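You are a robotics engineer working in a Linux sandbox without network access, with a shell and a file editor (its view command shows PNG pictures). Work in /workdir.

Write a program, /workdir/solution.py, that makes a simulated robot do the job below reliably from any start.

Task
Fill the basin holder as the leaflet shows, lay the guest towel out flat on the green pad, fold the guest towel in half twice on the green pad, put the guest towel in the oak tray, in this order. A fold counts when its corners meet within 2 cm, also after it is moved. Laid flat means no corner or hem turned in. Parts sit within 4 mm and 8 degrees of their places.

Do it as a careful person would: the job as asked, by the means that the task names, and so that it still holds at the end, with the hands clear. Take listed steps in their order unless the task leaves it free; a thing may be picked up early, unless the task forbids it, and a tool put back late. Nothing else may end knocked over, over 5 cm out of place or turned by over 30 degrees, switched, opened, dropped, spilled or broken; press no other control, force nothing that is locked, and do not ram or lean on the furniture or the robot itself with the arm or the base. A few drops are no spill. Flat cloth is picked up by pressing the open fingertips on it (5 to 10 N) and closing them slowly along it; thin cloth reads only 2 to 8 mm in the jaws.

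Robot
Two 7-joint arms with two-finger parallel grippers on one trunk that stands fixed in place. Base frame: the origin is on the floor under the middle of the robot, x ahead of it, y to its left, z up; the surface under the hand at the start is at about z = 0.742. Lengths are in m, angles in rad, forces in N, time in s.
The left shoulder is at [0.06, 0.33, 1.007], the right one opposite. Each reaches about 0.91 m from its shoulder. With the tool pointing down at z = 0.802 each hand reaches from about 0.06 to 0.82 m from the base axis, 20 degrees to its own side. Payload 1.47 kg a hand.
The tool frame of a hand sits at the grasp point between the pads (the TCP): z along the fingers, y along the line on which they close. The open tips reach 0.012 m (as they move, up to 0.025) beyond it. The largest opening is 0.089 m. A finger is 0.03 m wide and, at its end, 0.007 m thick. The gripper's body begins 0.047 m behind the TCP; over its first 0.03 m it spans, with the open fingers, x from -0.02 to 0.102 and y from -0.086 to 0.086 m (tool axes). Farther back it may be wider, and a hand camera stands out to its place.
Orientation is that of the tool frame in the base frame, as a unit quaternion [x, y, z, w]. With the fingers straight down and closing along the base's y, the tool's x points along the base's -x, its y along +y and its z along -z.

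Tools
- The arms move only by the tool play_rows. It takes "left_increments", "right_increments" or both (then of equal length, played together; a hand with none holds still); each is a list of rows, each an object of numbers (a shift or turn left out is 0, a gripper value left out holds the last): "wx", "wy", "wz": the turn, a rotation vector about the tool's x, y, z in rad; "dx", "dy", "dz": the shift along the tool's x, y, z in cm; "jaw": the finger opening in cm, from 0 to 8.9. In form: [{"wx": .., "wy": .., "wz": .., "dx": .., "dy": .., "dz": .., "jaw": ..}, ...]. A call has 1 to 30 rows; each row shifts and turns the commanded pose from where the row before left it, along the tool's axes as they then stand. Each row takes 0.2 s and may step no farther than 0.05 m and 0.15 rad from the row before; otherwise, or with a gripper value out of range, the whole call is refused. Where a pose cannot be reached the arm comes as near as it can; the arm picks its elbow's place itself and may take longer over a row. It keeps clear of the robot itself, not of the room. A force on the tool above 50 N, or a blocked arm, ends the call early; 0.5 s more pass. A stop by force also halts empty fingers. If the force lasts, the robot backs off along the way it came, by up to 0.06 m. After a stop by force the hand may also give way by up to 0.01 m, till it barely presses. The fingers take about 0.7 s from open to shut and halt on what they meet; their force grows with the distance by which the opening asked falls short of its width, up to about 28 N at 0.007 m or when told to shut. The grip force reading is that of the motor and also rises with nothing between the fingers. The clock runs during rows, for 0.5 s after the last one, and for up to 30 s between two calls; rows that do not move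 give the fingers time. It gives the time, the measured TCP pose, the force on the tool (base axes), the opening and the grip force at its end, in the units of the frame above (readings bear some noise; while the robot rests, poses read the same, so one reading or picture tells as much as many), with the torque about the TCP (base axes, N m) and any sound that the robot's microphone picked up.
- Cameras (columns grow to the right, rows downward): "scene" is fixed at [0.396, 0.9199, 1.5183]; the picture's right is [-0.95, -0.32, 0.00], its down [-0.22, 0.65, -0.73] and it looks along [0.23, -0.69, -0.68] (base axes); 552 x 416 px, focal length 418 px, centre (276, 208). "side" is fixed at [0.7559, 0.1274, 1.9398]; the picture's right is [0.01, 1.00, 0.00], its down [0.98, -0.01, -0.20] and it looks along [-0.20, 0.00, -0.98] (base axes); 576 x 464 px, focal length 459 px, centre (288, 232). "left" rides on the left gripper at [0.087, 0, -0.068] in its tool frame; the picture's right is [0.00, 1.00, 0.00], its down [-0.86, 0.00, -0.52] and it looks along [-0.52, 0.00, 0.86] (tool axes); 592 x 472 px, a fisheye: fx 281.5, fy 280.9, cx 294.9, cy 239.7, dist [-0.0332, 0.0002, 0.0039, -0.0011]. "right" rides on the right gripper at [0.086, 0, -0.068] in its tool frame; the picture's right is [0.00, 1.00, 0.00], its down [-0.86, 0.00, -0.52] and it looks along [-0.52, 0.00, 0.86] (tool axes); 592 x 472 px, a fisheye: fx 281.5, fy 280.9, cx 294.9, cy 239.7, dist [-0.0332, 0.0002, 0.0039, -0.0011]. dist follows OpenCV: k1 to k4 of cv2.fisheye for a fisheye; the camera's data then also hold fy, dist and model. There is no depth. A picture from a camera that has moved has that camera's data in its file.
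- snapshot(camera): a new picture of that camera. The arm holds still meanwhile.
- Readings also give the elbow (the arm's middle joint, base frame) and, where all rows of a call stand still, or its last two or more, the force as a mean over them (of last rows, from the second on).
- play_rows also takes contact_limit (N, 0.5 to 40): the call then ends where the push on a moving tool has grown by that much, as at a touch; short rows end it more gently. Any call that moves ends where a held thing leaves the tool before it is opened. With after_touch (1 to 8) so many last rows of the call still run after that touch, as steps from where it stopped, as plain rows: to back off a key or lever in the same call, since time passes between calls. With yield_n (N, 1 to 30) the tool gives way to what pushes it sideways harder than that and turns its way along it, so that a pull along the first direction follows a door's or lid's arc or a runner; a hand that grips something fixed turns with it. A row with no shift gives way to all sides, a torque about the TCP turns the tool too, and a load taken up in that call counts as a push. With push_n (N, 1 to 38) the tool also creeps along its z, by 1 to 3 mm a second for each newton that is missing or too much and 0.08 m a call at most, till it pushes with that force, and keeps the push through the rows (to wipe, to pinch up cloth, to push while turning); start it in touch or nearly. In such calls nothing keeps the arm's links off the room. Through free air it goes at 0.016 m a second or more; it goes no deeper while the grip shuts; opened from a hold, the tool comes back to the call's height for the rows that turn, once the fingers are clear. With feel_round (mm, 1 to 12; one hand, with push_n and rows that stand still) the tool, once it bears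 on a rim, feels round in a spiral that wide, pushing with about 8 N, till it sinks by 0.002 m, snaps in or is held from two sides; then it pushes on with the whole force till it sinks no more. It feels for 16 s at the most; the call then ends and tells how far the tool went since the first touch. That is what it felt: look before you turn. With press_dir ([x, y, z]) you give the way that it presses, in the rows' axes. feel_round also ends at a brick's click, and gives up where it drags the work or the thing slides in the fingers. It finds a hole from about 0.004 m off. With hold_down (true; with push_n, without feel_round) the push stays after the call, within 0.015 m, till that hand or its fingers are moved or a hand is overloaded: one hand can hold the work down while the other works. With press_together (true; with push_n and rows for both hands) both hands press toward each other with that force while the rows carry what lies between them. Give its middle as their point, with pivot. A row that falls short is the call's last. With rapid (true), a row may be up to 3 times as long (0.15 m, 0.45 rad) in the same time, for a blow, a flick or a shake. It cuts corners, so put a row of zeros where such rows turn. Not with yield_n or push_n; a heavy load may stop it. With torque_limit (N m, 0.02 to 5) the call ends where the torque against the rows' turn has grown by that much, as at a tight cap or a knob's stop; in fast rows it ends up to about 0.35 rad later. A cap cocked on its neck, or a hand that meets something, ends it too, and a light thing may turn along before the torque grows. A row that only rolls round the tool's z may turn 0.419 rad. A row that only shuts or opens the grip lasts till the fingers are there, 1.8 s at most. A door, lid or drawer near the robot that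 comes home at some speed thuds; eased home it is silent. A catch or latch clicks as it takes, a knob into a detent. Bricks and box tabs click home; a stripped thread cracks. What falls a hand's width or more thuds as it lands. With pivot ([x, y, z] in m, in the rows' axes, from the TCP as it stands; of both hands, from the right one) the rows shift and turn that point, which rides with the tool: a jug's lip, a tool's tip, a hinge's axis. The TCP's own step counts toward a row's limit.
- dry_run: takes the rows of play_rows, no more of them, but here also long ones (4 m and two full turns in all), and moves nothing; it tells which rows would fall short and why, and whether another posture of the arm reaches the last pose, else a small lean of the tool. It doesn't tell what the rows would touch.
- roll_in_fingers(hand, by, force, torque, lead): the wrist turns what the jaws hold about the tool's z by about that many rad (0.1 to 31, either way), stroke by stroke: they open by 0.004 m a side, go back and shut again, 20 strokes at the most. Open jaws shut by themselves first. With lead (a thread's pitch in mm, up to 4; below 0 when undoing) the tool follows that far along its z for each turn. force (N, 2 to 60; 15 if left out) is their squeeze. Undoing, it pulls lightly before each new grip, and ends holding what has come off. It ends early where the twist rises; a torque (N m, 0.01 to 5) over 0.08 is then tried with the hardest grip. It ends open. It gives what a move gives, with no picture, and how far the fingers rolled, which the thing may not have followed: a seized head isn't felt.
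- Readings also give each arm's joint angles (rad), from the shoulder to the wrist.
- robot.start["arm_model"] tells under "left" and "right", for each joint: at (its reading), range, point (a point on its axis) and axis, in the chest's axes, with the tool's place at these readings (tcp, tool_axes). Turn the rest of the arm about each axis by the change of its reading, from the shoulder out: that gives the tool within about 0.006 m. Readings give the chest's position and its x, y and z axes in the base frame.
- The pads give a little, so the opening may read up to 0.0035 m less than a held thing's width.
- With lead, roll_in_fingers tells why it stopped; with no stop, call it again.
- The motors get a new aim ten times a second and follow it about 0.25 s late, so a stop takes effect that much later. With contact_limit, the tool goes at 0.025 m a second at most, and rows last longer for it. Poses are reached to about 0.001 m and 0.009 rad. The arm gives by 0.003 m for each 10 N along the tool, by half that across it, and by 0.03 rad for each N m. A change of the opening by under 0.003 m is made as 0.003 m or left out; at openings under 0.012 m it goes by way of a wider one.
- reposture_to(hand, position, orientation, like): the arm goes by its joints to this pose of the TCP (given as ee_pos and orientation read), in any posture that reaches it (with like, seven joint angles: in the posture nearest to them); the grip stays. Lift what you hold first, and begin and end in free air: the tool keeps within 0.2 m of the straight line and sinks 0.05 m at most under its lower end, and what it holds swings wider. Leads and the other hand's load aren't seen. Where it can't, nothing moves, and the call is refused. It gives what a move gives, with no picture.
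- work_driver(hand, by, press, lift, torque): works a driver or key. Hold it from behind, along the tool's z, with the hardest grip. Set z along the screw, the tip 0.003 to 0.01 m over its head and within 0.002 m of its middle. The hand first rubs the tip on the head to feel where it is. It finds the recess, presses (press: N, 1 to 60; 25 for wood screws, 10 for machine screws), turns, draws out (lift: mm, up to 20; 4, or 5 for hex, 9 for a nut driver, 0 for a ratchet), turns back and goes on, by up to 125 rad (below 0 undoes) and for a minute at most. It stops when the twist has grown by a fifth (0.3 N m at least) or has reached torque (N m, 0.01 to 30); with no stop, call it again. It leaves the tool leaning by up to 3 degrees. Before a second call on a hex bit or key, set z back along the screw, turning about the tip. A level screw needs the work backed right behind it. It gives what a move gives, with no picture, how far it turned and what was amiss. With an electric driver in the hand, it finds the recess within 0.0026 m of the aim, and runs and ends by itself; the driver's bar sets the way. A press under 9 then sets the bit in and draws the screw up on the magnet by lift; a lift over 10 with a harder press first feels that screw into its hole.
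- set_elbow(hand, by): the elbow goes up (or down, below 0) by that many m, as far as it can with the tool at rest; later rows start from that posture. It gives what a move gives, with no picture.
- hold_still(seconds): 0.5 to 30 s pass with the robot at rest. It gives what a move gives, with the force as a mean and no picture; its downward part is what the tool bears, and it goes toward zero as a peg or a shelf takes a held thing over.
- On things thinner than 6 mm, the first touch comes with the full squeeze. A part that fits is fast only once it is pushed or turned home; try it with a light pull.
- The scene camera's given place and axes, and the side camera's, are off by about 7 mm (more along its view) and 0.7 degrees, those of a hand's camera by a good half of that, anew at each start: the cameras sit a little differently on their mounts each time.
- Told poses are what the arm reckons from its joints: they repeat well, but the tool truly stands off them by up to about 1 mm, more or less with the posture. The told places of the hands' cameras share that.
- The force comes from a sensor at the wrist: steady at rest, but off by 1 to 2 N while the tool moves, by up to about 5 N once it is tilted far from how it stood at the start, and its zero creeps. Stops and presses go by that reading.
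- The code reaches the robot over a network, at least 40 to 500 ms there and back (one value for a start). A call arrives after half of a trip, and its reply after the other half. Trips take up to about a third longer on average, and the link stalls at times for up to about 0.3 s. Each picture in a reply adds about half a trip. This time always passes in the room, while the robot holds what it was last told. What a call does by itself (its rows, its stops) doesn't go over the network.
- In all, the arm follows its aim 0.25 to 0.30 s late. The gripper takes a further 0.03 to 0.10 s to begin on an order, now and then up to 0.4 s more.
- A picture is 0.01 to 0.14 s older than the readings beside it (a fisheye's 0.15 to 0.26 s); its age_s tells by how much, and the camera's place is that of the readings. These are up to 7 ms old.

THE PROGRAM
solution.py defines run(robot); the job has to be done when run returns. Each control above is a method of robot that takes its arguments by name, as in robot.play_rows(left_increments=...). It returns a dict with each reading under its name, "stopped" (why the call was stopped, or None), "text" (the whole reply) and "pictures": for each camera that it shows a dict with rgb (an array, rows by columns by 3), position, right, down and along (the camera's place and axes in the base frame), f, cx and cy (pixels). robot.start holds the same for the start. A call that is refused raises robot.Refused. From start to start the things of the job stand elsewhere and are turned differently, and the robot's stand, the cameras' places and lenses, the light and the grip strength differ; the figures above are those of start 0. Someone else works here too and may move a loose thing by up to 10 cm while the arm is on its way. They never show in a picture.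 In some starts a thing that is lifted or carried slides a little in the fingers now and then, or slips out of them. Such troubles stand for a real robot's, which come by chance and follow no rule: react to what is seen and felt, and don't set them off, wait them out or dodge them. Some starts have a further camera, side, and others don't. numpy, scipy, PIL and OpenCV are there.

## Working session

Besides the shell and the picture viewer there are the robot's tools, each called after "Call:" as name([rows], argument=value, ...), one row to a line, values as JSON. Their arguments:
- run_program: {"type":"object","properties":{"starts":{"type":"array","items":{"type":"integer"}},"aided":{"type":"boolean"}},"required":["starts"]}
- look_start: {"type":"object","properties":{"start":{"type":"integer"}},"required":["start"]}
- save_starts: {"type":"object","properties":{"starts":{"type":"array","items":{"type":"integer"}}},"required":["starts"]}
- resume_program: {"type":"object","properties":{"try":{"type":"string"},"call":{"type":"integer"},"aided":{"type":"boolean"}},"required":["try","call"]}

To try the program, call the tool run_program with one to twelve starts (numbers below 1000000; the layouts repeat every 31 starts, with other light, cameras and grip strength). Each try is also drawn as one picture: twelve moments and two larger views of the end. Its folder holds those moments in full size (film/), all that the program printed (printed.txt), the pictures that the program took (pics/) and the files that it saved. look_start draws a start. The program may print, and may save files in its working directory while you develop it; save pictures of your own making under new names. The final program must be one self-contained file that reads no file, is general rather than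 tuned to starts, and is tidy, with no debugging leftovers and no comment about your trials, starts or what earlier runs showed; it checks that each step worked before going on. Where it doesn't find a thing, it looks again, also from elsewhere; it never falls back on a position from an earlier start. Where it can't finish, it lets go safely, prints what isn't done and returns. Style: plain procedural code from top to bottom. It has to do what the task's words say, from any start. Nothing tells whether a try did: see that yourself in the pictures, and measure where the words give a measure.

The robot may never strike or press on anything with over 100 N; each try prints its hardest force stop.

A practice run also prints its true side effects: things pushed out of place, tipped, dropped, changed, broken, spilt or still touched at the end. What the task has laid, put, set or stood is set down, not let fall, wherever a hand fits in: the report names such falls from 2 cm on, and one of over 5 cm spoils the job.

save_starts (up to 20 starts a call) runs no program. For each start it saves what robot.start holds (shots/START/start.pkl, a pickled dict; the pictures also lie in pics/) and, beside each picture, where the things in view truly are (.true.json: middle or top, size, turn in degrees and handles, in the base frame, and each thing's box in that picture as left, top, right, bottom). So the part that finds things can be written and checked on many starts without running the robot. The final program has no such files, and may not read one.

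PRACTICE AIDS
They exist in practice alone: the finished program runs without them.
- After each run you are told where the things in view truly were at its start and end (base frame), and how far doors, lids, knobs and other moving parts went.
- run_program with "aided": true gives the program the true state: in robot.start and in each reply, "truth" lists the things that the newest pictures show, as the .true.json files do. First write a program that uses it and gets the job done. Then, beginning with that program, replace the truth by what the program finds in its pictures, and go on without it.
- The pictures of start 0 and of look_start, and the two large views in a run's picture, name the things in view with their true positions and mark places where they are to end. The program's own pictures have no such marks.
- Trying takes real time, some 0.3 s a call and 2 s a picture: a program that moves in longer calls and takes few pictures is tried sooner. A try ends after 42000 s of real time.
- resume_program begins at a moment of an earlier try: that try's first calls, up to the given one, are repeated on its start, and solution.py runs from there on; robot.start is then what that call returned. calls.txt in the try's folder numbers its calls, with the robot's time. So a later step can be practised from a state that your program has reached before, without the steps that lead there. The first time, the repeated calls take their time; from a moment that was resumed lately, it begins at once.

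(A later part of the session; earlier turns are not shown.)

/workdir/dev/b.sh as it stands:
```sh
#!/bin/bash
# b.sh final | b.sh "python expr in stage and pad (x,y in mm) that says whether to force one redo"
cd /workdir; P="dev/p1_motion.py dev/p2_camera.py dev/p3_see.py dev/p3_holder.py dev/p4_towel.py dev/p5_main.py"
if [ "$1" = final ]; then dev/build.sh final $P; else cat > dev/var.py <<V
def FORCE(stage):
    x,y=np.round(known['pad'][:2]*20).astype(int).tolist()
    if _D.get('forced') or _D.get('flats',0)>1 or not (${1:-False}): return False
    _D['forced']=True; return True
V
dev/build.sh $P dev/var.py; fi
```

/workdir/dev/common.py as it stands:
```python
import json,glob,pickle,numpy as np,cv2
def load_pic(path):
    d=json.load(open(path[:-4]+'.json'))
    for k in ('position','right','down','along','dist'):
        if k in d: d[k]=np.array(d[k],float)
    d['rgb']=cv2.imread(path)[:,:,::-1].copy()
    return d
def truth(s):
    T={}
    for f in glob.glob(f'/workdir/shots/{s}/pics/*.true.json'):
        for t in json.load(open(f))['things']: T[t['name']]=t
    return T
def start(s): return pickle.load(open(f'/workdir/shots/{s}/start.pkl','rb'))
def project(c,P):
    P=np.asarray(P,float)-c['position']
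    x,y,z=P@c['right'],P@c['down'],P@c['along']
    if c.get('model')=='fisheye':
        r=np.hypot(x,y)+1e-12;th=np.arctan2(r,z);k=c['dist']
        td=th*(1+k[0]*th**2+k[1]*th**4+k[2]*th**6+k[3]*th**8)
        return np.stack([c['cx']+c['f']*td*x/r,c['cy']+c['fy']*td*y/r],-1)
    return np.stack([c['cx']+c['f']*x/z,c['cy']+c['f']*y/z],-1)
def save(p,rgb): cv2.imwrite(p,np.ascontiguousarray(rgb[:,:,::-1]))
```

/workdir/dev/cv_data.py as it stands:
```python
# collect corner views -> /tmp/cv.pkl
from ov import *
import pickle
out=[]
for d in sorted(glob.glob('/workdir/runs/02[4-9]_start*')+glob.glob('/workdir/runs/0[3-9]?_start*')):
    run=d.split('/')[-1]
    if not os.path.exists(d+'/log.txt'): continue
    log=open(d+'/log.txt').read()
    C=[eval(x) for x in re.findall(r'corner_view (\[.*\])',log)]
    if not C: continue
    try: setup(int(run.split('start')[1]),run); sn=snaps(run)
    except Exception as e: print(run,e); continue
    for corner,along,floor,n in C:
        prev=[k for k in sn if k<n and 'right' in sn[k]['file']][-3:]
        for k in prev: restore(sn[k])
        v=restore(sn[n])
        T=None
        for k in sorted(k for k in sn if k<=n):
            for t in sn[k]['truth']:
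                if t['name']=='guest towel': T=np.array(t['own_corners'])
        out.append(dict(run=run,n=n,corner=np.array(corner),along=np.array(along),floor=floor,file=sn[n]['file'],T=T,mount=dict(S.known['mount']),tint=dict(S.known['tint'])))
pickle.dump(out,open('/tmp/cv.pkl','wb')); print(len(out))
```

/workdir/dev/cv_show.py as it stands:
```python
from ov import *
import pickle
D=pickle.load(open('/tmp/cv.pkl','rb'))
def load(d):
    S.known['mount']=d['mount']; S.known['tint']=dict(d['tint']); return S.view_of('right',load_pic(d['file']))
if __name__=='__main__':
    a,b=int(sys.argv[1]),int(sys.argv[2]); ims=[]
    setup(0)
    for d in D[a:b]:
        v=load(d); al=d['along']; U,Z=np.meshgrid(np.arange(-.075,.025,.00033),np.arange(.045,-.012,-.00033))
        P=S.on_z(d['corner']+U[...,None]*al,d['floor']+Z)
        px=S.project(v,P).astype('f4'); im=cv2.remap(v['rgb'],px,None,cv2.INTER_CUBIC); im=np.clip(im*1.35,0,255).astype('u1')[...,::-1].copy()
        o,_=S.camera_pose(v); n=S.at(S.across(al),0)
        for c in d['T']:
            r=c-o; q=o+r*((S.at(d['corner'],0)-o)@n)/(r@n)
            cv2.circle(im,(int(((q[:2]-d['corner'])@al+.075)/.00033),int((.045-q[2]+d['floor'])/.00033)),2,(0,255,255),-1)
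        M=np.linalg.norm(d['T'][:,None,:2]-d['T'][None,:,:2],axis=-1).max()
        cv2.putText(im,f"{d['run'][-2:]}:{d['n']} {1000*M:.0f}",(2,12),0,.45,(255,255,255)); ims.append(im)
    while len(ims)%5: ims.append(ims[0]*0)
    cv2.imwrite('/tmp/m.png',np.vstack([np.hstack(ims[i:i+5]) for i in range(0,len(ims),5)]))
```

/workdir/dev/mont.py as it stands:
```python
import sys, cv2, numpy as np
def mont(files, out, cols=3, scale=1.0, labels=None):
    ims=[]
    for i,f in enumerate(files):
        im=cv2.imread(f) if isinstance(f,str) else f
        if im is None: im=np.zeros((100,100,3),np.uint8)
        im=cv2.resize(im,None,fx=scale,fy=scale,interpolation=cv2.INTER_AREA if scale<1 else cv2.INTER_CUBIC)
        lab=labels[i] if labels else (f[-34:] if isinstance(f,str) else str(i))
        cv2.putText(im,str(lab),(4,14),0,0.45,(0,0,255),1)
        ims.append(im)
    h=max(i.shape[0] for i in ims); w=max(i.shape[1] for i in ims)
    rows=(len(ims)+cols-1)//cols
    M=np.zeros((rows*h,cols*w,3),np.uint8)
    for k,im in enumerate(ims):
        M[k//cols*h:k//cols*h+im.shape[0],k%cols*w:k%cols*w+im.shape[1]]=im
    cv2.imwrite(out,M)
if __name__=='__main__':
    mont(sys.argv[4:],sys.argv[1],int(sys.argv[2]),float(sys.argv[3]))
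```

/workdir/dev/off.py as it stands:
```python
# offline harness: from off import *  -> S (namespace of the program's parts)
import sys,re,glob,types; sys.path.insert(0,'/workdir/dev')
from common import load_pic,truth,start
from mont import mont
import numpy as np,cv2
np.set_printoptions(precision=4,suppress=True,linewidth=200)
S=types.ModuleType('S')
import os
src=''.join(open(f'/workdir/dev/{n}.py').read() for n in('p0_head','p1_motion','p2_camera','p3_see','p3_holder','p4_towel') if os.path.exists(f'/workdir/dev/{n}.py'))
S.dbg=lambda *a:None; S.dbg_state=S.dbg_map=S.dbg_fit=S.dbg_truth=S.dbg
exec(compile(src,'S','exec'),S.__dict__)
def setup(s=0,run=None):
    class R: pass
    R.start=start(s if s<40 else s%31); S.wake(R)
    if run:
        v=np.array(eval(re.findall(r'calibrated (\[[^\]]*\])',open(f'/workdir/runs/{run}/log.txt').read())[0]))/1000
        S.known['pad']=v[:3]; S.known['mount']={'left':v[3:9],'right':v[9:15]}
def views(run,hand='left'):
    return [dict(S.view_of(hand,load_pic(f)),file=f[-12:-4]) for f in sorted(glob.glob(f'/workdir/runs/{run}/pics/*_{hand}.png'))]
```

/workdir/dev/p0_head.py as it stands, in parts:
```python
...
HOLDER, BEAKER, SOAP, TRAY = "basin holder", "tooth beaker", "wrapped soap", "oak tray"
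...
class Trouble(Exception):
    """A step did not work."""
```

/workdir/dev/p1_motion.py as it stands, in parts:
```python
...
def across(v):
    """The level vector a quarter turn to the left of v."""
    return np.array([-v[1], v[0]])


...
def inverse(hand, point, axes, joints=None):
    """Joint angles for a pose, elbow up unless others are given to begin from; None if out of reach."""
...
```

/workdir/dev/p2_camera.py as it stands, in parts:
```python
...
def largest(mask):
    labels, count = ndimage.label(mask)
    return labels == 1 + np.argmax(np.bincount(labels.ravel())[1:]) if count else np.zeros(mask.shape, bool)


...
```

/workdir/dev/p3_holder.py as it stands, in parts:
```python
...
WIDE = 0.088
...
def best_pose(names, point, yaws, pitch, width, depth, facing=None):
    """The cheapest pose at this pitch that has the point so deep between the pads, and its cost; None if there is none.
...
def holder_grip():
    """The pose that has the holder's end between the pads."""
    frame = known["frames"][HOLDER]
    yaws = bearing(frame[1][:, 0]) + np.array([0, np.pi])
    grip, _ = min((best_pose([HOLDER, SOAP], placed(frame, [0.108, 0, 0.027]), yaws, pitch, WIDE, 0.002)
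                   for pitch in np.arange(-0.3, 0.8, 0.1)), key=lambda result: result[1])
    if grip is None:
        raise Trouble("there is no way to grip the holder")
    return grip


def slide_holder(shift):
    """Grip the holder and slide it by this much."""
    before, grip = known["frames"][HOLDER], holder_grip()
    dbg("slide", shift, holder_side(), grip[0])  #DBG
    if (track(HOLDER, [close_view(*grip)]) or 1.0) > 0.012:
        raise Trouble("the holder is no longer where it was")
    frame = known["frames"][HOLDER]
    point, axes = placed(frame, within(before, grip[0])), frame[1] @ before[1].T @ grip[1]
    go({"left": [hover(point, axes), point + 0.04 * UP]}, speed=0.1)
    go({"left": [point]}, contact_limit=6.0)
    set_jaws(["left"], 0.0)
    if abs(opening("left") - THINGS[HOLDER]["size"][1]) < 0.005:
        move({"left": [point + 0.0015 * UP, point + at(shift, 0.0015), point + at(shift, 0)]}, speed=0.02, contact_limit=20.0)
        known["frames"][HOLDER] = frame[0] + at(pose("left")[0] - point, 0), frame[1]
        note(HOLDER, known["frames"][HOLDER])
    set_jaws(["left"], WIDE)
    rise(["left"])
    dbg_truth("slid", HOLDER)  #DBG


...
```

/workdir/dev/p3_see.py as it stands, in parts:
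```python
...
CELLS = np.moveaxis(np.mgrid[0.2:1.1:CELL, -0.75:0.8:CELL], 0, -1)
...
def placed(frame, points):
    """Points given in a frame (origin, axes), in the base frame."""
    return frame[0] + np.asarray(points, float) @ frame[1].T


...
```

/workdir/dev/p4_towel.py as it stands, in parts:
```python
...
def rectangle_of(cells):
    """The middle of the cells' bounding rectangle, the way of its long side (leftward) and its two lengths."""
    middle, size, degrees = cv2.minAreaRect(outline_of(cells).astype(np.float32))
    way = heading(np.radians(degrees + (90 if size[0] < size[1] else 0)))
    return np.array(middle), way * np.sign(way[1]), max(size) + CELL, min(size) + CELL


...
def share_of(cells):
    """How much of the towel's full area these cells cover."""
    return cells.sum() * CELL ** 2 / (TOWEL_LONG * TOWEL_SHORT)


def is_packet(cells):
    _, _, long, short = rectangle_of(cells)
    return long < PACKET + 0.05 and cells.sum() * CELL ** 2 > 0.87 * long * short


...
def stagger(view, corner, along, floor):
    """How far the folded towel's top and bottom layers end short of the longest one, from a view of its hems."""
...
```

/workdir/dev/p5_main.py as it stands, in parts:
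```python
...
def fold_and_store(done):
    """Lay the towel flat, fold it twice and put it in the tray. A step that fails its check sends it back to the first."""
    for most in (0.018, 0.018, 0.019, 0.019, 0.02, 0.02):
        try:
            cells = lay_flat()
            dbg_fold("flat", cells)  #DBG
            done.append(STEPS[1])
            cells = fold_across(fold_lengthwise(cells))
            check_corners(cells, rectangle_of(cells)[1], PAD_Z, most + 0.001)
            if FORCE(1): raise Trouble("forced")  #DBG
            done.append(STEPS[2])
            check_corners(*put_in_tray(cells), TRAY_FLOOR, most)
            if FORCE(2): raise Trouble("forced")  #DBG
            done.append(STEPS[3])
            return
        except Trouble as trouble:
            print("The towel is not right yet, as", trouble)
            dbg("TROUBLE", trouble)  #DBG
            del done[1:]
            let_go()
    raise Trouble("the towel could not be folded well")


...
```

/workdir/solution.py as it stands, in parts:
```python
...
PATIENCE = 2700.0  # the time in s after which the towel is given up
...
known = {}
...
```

```bash
cd /workdir/dev; grep -h -o '{[^{]*oak tray[^}]*}' ../shots/0/pics/*.true.json | head -1; python3 - <<'E'
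import json,glob
d=json.load(open(glob.glob('/workdir/shots/0/pics/*scene.true.json')[0])); print([t for t in (d if isinstance(d,list) else d['things']) if 'tray' in t['name']])
E
sed -i "s/np.radians(tr\['yaw'\])/0.0/" t_new1.py; python3 t_new1.py
```

```text
{"name": "oak tray", "centre": [0.538, -0.34, 0.754], "size": [0.215, 0.33, 0.028], "yaw": -90.0, "tilt": 0, "foot_top_z": [0.74, 0.768], "box": [-11, 161, 68, 294]}
[{'name': 'towel tray', 'top': [0.538, -0.34, 0.746], 'size': [0.203, 0.318], 'yaw': -90.0}, {'name': 'oak tray', 'centre': [0.538, -0.34, 0.754], 'size': [0.215, 0.33, 0.028], 'yaw': -90.0, 'tilt': 0, 'foot_top_z': [0.74, 0.768], 'box': [304, 103, 377, 151]}]
0 [0.578 0.05 ] side 0.238 shift 0.019 [[ok0.0, ok0.0], [ok0.6, ok0.6]] [(1, [0.12, 0.12]), (1, [0.12, 0.12]), (1, [0.12, 0.12]), (1, [0.12, 0.19])]
1 [0.678 0.   ] side 0.271 shift 0.000 [[ok0.6, ok0.6], [ok0.0, ok0.0]] [(1, [0.12, 0.12]), (1, [0.19, 0.16]), (0, [None, None]), (0, [None, None])]
2 [ 0.628 -0.05 ] side 0.273 shift 0.000 [[ok0.0, ok0.0], [ok0.6, ok0.6]] [(1, [0.12, 0.12]), (1, [0.12, 0.12]), (1, [0.12, 0.12]), (1, [0.23, 0.12])]
3 [0.628 0.05 ] side 0.363 shift 0.000 [[ok0.0, ok0.0], [ok0.0, ok0.0]] [(1, [0.12, 0.12]), (1, [0.12, 0.12]), (1, [0.12, 0.12]), (1, [0.12, 0.19])]
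4 [0.628 0.   ] side 0.268 shift 0.000 [[ok0.6, ok0.6], [ok0.0, ok0.0]] [(1, [0.12, 0.12]), (1, [0.12, 0.12]), (1, [0.12, 0.12]), (1, [0.12, 0.12])]
5 [0.628 0.05 ] side 0.238 shift 0.100 [[ok0.0, ok0.0], [ok0.0, ok0.0]] [(1, [0.12, 0.12]), (1, [0.12, 0.12]), (1, [0.12, 0.12]), (1, [0.12, 0.19])]
6 [ 0.578 -0.05 ] side 0.238 shift 0.074 [[ok0.0, ok0.0], [ok0.0, ok0.0]] [(1, [0.12, 0.12]), (1, [0.12, 0.12]), (1, [0.12, 0.12]), (1, [0.23, 0.12])]
7 [ 0.578 -0.1  ] side 0.238 shift 0.060 [[ok0.0, ok0.0], [ok0.0, ok0.0]] [(1, [0.12, 0.12]), (1, [0.12, 0.12]), (1, [0.19, 0.12]), (1, [0.37, 0.12])]
8 [ 0.528 -0.1  ] side 0.281 shift 0.000 [[ok0.0, ok0.0], [ok0.0, ok0.0]] [(1, [0.12, 0.12]), (1, [0.12, 0.12]), (1, [0.13, 0.12]), (1, [0.28, 0.12])]
9 nopad
10 [0.528 0.   ] side 0.266 shift 0.000 [[ok0.0, ok0.0], [ok0.6NOIK, ok0.6NOIK]] [(1, [0.12, 0.12]), (1, [0.12, 0.12]), (1, [0.12, 0.12]), (1, [0.12, 0.12])]
11 [0.578 0.05 ] side 0.256 shift 0.000 [[ok0.6, ok0.6], [ok0.0, ok0.0]] [(1, [0.12, 0.12]), (1, [0.12, 0.12]), (1, [0.12, 0.12]), (1, [0.12, 0.19])]
12 [ 0.628 -0.05 ] side 0.238 shift 0.066 [[ok0.0, ok0.0], [ok0.0, ok0.0]] [(1, [0.12, 0.12]), (1, [0.12, 0.12]), (1, [0.12, 0.12]), (1, [0.23, 0.12])]
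13 [0.628 0.1  ] side 0.278 shift 0.000 [[ok0.6, ok0.6], [ok0.0, ok0.0]] [(1, [0.12, 0.12]), (1, [0.12, 0.12]), (1, [0.12, 0.19]), (1, [0.12, 0.37])]
14 [0.628 0.   ] side 0.238 shift 0.025 [[ok0.0, ok0.0], [ok0.0, ok0.0]] [(1, [0.12, 0.12]), (1, [0.12, 0.12]), (1, [0.12, 0.12]), (1, [0.12, 0.12])]
15 [0.628 0.05 ] side 0.304 shift 0.000 [[ok0.0, ok0.0], [ok0.6, ok0.6]] [(1, [0.12, 0.12]), (1, [0.12, 0.12]), (1, [0.12, 0.12]), (1, [0.12, 0.19])]
16 [0.578 0.   ] side 0.317 shift 0.000 [[ok0.0, ok0.0], [ok0.0, ok0.0]] [(1, [0.12, 0.12]), (1, [0.12, 0.12]), (1, [0.12, 0.12]), (1, [0.12, 0.12])]
17 nopad
18 [ 0.628 -0.05 ] side 0.245 shift 0.000 [[ok0.0, ok0.0], [ok0.0, ok0.0]] [(1, [0.12, 0.12]), (1, [0.12, 0.12]), (1, [0.12, 0.12]), (1, [0.23, 0.12])]
19 [ 0.628 -0.1  ] side 0.396 shift 0.000 [[ok0.0, ok0.0], [ok0.0, ok0.0]] [(1, [0.12, 0.12]), (1, [0.12, 0.12]), (1, [0.19, 0.12]), (1, [0.37, 0.12])]
20 [0.678 0.05 ] side 0.238 shift 0.039 [[ok0.0, ok0.0], [ok0.0, ok0.6]] [(1, [0.12, 0.16]), (1, [0.12, 0.28]), (0, [None, None]), (0, [None, None])]
21 [ 0.578 -0.05 ] side 0.326 shift 0.000 [[ok0.0, ok0.0], [ok0.6, ok0.6]] [(1, [0.12, 0.12]), (1, [0.12, 0.12]), (1, [0.12, 0.12]), (1, [0.23, 0.12])]
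22 [ 0.578 -0.05 ] side 0.238 shift 0.042 [[ok0.0, ok0.0], [ok0.0, ok0.0]] [(1, [0.12, 0.12]), (1, [0.12, 0.12]), (1, [0.12, 0.12]), (1, [0.23, 0.12])]
23 [ 0.678 -0.05 ] side 0.238 shift 0.097 [[ok0.0, ok0.0], [ok0.4, ok0.4]] [(1, [0.19, 0.12]), (1, [0.32, 0.12]), (0, [None, None]), (0, [None, None])]
24 [ 0.528 -0.1  ] side 0.238 shift 0.062 [[ok0.0, ok0.0], [ok0.0, ok0.0]] [(1, [0.12, 0.12]), (1, [0.12, 0.12]), (1, [0.13, 0.12]), (1, [0.28, 0.12])]
25 [ 0.528 -0.1  ] side 0.306 shift 0.000 [[ok0.0, ok0.0], [ok0.6, ok0.6]] [(1, [0.12, 0.12]), (1, [0.12, 0.12]), (1, [0.13, 0.12]), (1, [0.28, 0.12])]
26 [ 0.678 -0.05 ] side 0.262 shift 0.000 [[ok0.0, ok0.0], [ok0.6, ok0.6]] [(1, [0.19, 0.12]), (1, [0.32, 0.12]), (0, [None, None]), (0, [None, None])]
27 [0.528 0.   ] side 0.238 shift 0.003 [[ok0.0, ok0.0], [ok0.6NOIK, ok0.6NOIK]] [(1, [0.12, 0.12]), (1, [0.12, 0.12]), (1, [0.12, 0.12]), (1, [0.12, 0.12])]
28 [0.628 0.   ] side 0.238 shift 0.017 [[ok0.0, ok0.0], [ok0.6, ok0.6]] [(1, [0.12, 0.12]), (1, [0.12, 0.12]), (1, [0.12, 0.12]), (1, [0.12, 0.12])]
29 [ 0.578 -0.05 ] side 0.292 shift 0.000 [[ok0.0, ok0.0], [ok0.6, ok0.6]] [(1, [0.12, 0.12]), (1, [0.12, 0.12]), (1, [0.12, 0.12]), (1, [0.23, 0.12])]
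30 [0.628 0.   ] side 0.238 shift 0.092 [[ok0.0, ok0.0], [ok0.0, ok0.0]] [(1, [0.12, 0.12]), (1, [0.12, 0.12]), (1, [0.12, 0.12]), (1, [0.12, 0.12])]
```

```bash
cd /workdir/dev; python3 - <<'E'
s=open('p3_holder.py').read()
old=s[s.index('    grip, _ = min((best_pose([HOLDER, SOAP]'):s.index('def slide_holder')]
new='''    grips = [best_pose([HOLDER, SOAP], placed(frame, [0.108, 0, 0.027]), [yaw], pitch, WIDE, 0.002)
             for yaw in yaws for pitch in np.arange(-0.3, 0.8, 0.1)]
    for grip, _ in sorted(grips, key=lambda result: result[1]):
        if grip and inverse("left", *grip) is not None:
            return grip
    raise Trouble("there is no way to grip the holder")


'''
open('p3_holder.py','w').write(s.replace(old,new))
E
python3 t_new1.py | cut -c1-90 | grep -E "NO|^(5|6|7|12|23|24|30|20) "
ls /tmp/cv.pkl || python3 cv_data.py
cat > t_stag.py <<'E'
from cv_show import *
setup(0)
for d in D:
    v=load(d); al=d['along']
    try: r=np.rint(1000*S.stagger(v,d['corner'],al,d['floor'])).astype(int)
    except S.Trouble as t: r=str(t)
    T=d['T'][np.argsort(d['T'][:,2])]; u=T[:,:2]@al; w=T[:,:2]@S.across(al); M=np.linalg.norm(T[:,None,:2]-T[None,:,:2],axis=-1).max()
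    print(d['run'][-2:],d['n'],d['floor'],f'MAX {1000*M:.0f} along',np.rint(1000*(u.max()-u)).astype(int),'side',np.rint(1000*(w-w[0])).astype(int),'seen top,bottom',r)
E
python3 t_stag.py
```

```text
5 [0.628 0.05 ] side 0.238 shift 0.100 [[ok0.0, ok0.0], [ok0.0, ok0.0]] [(1, [0.12, 0.12])
6 [ 0.578 -0.05 ] side 0.238 shift 0.074 [[ok0.0, ok0.0], [ok0.0, ok0.0]] [(1, [0.12, 0.12
7 [ 0.578 -0.1  ] side 0.238 shift 0.060 [[ok0.0, ok0.0], [ok0.0, ok0.0]] [(1, [0.12, 0.12
10 [0.528 0.   ] side 0.266 shift 0.000 [[ok0.0, ok0.0], [NO, NO]] [(1, [0.12, 0.12]), (1,
12 [ 0.628 -0.05 ] side 0.238 shift 0.066 [[ok0.0, ok0.0], [ok0.0, ok0.0]] [(1, [0.12, 0.1
20 [0.678 0.05 ] side 0.238 shift 0.039 [[ok0.0, ok0.0], [ok0.0, ok0.6]] [(1, [0.12, 0.16]
23 [ 0.678 -0.05 ] side 0.238 shift 0.097 [[ok0.0, ok0.0], [ok0.4, ok0.4]] [(1, [0.19, 0.1
24 [ 0.528 -0.1  ] side 0.238 shift 0.062 [[ok0.0, ok0.0], [ok0.0, ok0.0]] [(1, [0.12, 0.1
27 [0.528 0.   ] side 0.238 shift 0.003 [[ok0.0, ok0.0], [NO, NO]] [(1, [0.12, 0.12]), (1,
30 [0.628 0.   ] side 0.238 shift 0.092 [[ok0.0, ok0.0], [ok0.0, ok0.0]] [(1, [0.12, 0.12]
/tmp/cv.pkl
32 222 0.742 MAX 27 along [21 27  0 13] side [ 0 12 10  6] seen top,bottom [14 26]
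32 362 0.742 MAX 29 along [27 27  0 19] side [ 0 14  5  7] seen top,bottom [18 28]
32 382 0.746 MAX 31 along [30  0 18 16] side [ 0 -7 -4 -1] seen top,bottom [14 28]
32 484 0.742 MAX 27 along [27 23  0 19] side [ 0  4  1 -2] seen top,bottom [20 24]
32 716 0.742 MAX 29 along [29  0 24 15] side [ 0  2  9 -2] seen top,bottom [16 26]
34 228 0.742 MAX 16 along [14 16  0  5] side [ 0 -2  1  5] seen top,bottom [ 4 16]
36 262 0.742 MAX 31 along [ 7 19  0 30] side [  0  -5 -11  -3] seen top,bottom [28  5]
36 281 0.746 MAX 39 along [ 0 13  0 37] side [  0  -8 -14   0] seen top,bottom [5 2]
36 406 0.742 MAX 20 along [17  0 20  9] side [ 0 -2  0  3] seen top,bottom [ 7 18]
39 209 0.742 MAX 13 along [12 13  0  2] side [ 0 -4 -5 -8] seen top,bottom [ 4 13]
39 228 0.746 MAX 16 along [13 11  0  9] side [ 0 -7 -9 -6] seen top,bottom [ 8 13]
39 400 0.742 MAX 18 along [14 17  0  6] side [ 0  1 -5 -3] seen top,bottom [ 5 14]
39 419 0.746 MAX 15 along [12 11  0 13] side [ 0  1 -6  2] seen top,bottom [ 0 12]
40 222 0.742 MAX 14 along [12 13  0  7] side [ 0  0 -4 -3] seen top,bottom [ 7 13]
40 241 0.746 MAX 17 along [15  0 15 11] side [ 0 -6  1  1] seen top,bottom [ 9 16]
40 420 0.742 MAX 31 along [13 29  0 31] side [  0   1  -9 -13] seen top,bottom [32 12]
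40 441 0.746 MAX 36 along [15 18  0 36] side [  0  -7 -11  -7] seen top,bottom [34 12]
44 226 0.742 MAX 15 along [14 13  0  5] side [0 6 4 2] seen top,bottom [ 6 14]
44 247 0.746 MAX 83 along [82 40  0 10] side [ 0 16 10 18] seen top,bottom the folded towel does not show all its layers
44 359 0.742 MAX 23 along [23 20  0 14] side [ 0  7  0 -4] seen top,bottom [14 20]
44 380 0.746 MAX 17 along [11  6  0 17] side [ 0  3 -1 -2] seen top,bottom [18  7]
57 266 0.742 MAX 31 along [31  0 24 14] side [ 0  4  5 -5] seen top,bottom [16 24]
61 247 0.742 MAX 25 along [ 4 14  0 24] side [  0  -4 -13  -9] seen top,bottom [24  2]
61 266 0.746 MAX 26 along [ 0  1  2 26] side [  0  -5 -12  -4] seen top,bottom [28  2]
61 448 0.742 MAX 21 along [ 0  7  8 21] side [ 0 -4 -6 -3] seen top,bottom [22  2]
61 467 0.746 MAX 212 along [168   0   3   8] side [  0 124 128 139] seen top,bottom the folded towel does not show all its layers
74 237 0.742 MAX 17 along [15  0 15  6] side [ 0 -8 -1  1] seen top,bottom [ 5 16]
74 258 0.746 MAX 20 along [11  9  0 13] side [ 0 -1 -9  6] seen top,bottom [ 0 10]
74 388 0.742 MAX 12 along [12 11  0  2] side [ 0 -2 -1 -2] seen top,bottom [ 3 14]
74 409 0.746 MAX 13 along [12  8  0 13] side [ 0 -4 -5  0] seen top,bottom [10 11]
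86 287 0.742 MAX 16 along [10 16  1  0] side [0 1 4 0] seen top,bottom [ 2 12]
86 306 0.746 MAX 12 along [11 12  0  8] side [0 2 5 4] seen top,bottom [ 7 14]
86 542 0.742 MAX 17 along [14 13  0  5] side [  0  -2  -8 -13] seen top,bottom [ 6 14]
86 561 0.746 MAX 16 along [11  9  0 16] side [  0  -5 -10  -7] seen top,bottom [15 10]
```

```bash
cd /workdir/dev; cat > t_pk.py <<'E'
from off import *
setup(0)
for d in sorted(glob.glob('/workdir/runs/0[12][0-9]_start*')):
    F=sorted(glob.glob(d+'/d*_map.png'))
    if not F or d.split('/')[-1][:3] not in('019','024','022','023'): continue
    im=cv2.imread(F[0]); m=(im[...,0]>100)|((im[...,2]>200)); m=S.ndimage.binary_fill_holes(S.ndimage.binary_opening(im[...,0]==190,iterations=1))
    full=np.zeros(S.CELLS.shape[:2],bool); full[70:420,60:560]=m; cells=S.largest(full[::-1,::-1])
    try: _,_,l,s=S.rectangle_of(cells)
    except Exception as e: print(d,e); continue
    print(d[-11:],F[0][-12:],'%.3f %.3f fill %.2f share %.2f'%(l,s,cells.sum()*4e-6/l/s,S.share_of(cells)),S.is_packet(cells))
E
python3 t_pk.py
```

```text
/019_start1 d023_map.png 0.253 0.178 fill 0.67 share 0.25 False
019_start10 d023_map.png 0.258 0.169 fill 0.67 share 0.24 False
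019_start13 d023_map.png 0.263 0.172 fill 0.69 share 0.26 False
019_start16 d023_map.png 0.253 0.174 fill 0.68 share 0.25 False
019_start19 d023_map.png 0.240 0.181 fill 0.70 share 0.25 False
/019_start2 d023_map.png 0.265 0.181 fill 0.61 share 0.24 False
/019_start3 d023_map.png 0.242 0.170 fill 0.74 share 0.25 False
/019_start8 d023_map.png 0.260 0.165 fill 0.76 share 0.27 False
022_start16 d003_map.png 0.223 0.145 fill 0.91 share 0.24 True
023_start16 d003_map.png 0.223 0.145 fill 0.91 share 0.24 True
024_start32 d141_map.png 0.253 0.180 fill 0.67 share 0.25 False
024_start34 d122_map.png 0.244 0.168 fill 0.75 share 0.25 False
024_start36 d139_map.png 0.262 0.166 fill 0.68 share 0.24 False
024_start39 d121_map.png 0.262 0.165 fill 0.76 share 0.27 False
024_start40 d141_map.png 0.253 0.170 fill 0.71 share 0.25 False
024_start44 d146_map.png 0.259 0.173 fill 0.71 share 0.26 False
024_start51 d134_map.png 0.246 0.167 fill 0.67 share 0.23 False
024_start54 d142_map.png 0.264 0.168 fill 0.70 share 0.26 False
024_start57 d149_map.png 0.243 0.175 fill 0.74 share 0.26 False
024_start61 d166_map.png 0.269 0.168 fill 0.71 share 0.26 False
024_start74 d155_map.png 0.258 0.170 fill 0.71 share 0.26 False
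024_start86 d204_map.png 0.273 0.177 fill 0.64 share 0.26 False
```

```bash
cd /workdir/dev; python3 - <<'E'
s=open('p4_towel.py').read()
s=s.replace("> 0.87 * long * short","> 0.83 * long * short")
open('p4_towel.py','w').write(s)
s=open('p5_main.py').read()
s=s.replace('''    for most in (0.018, 0.018, 0.019, 0.019, 0.02, 0.02):
        try:
''','''    limits = iter((0.018, 0.018, 0.019, 0.019))
    while known["reply"]["time"] < PATIENCE:
        most = next(limits, 0.02)
        try:
''')
open('p5_main.py','w').write(s)
s=open('b.sh').read()
s=s.replace("def FORCE(stage):","PATIENCE=${2:-1000}\ndef FORCE(stage):")
open('b.sh','w').write(s)
E
cd /workdir; dev/b.sh "(stage==2 and (y==-2 or (x,y)==(14,0))) or (stage==1 and (y==2 or (x,y)==(13,-1)))" 1000; python3 dev/lint.py; tail -8 solution.py
```

```text
1982 solution.py
unused []
    if known["seated"] != PARTS:
        done = done[1:]
    print("All done." if done == STEPS else "Not done: " + ", ".join(step for step in STEPS if step not in done))
PATIENCE=1000
def FORCE(stage):
    x,y=np.round(known['pad'][:2]*20).astype(int).tolist()
    if _D.get('forced') or _D.get('flats',0)>1 or not ((stage==2 and (y==-2 or (x,y)==(14,0))) or (stage==1 and (y==2 or (x,y)==(13,-1)))): return False
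    _D['forced']=True; return True
```

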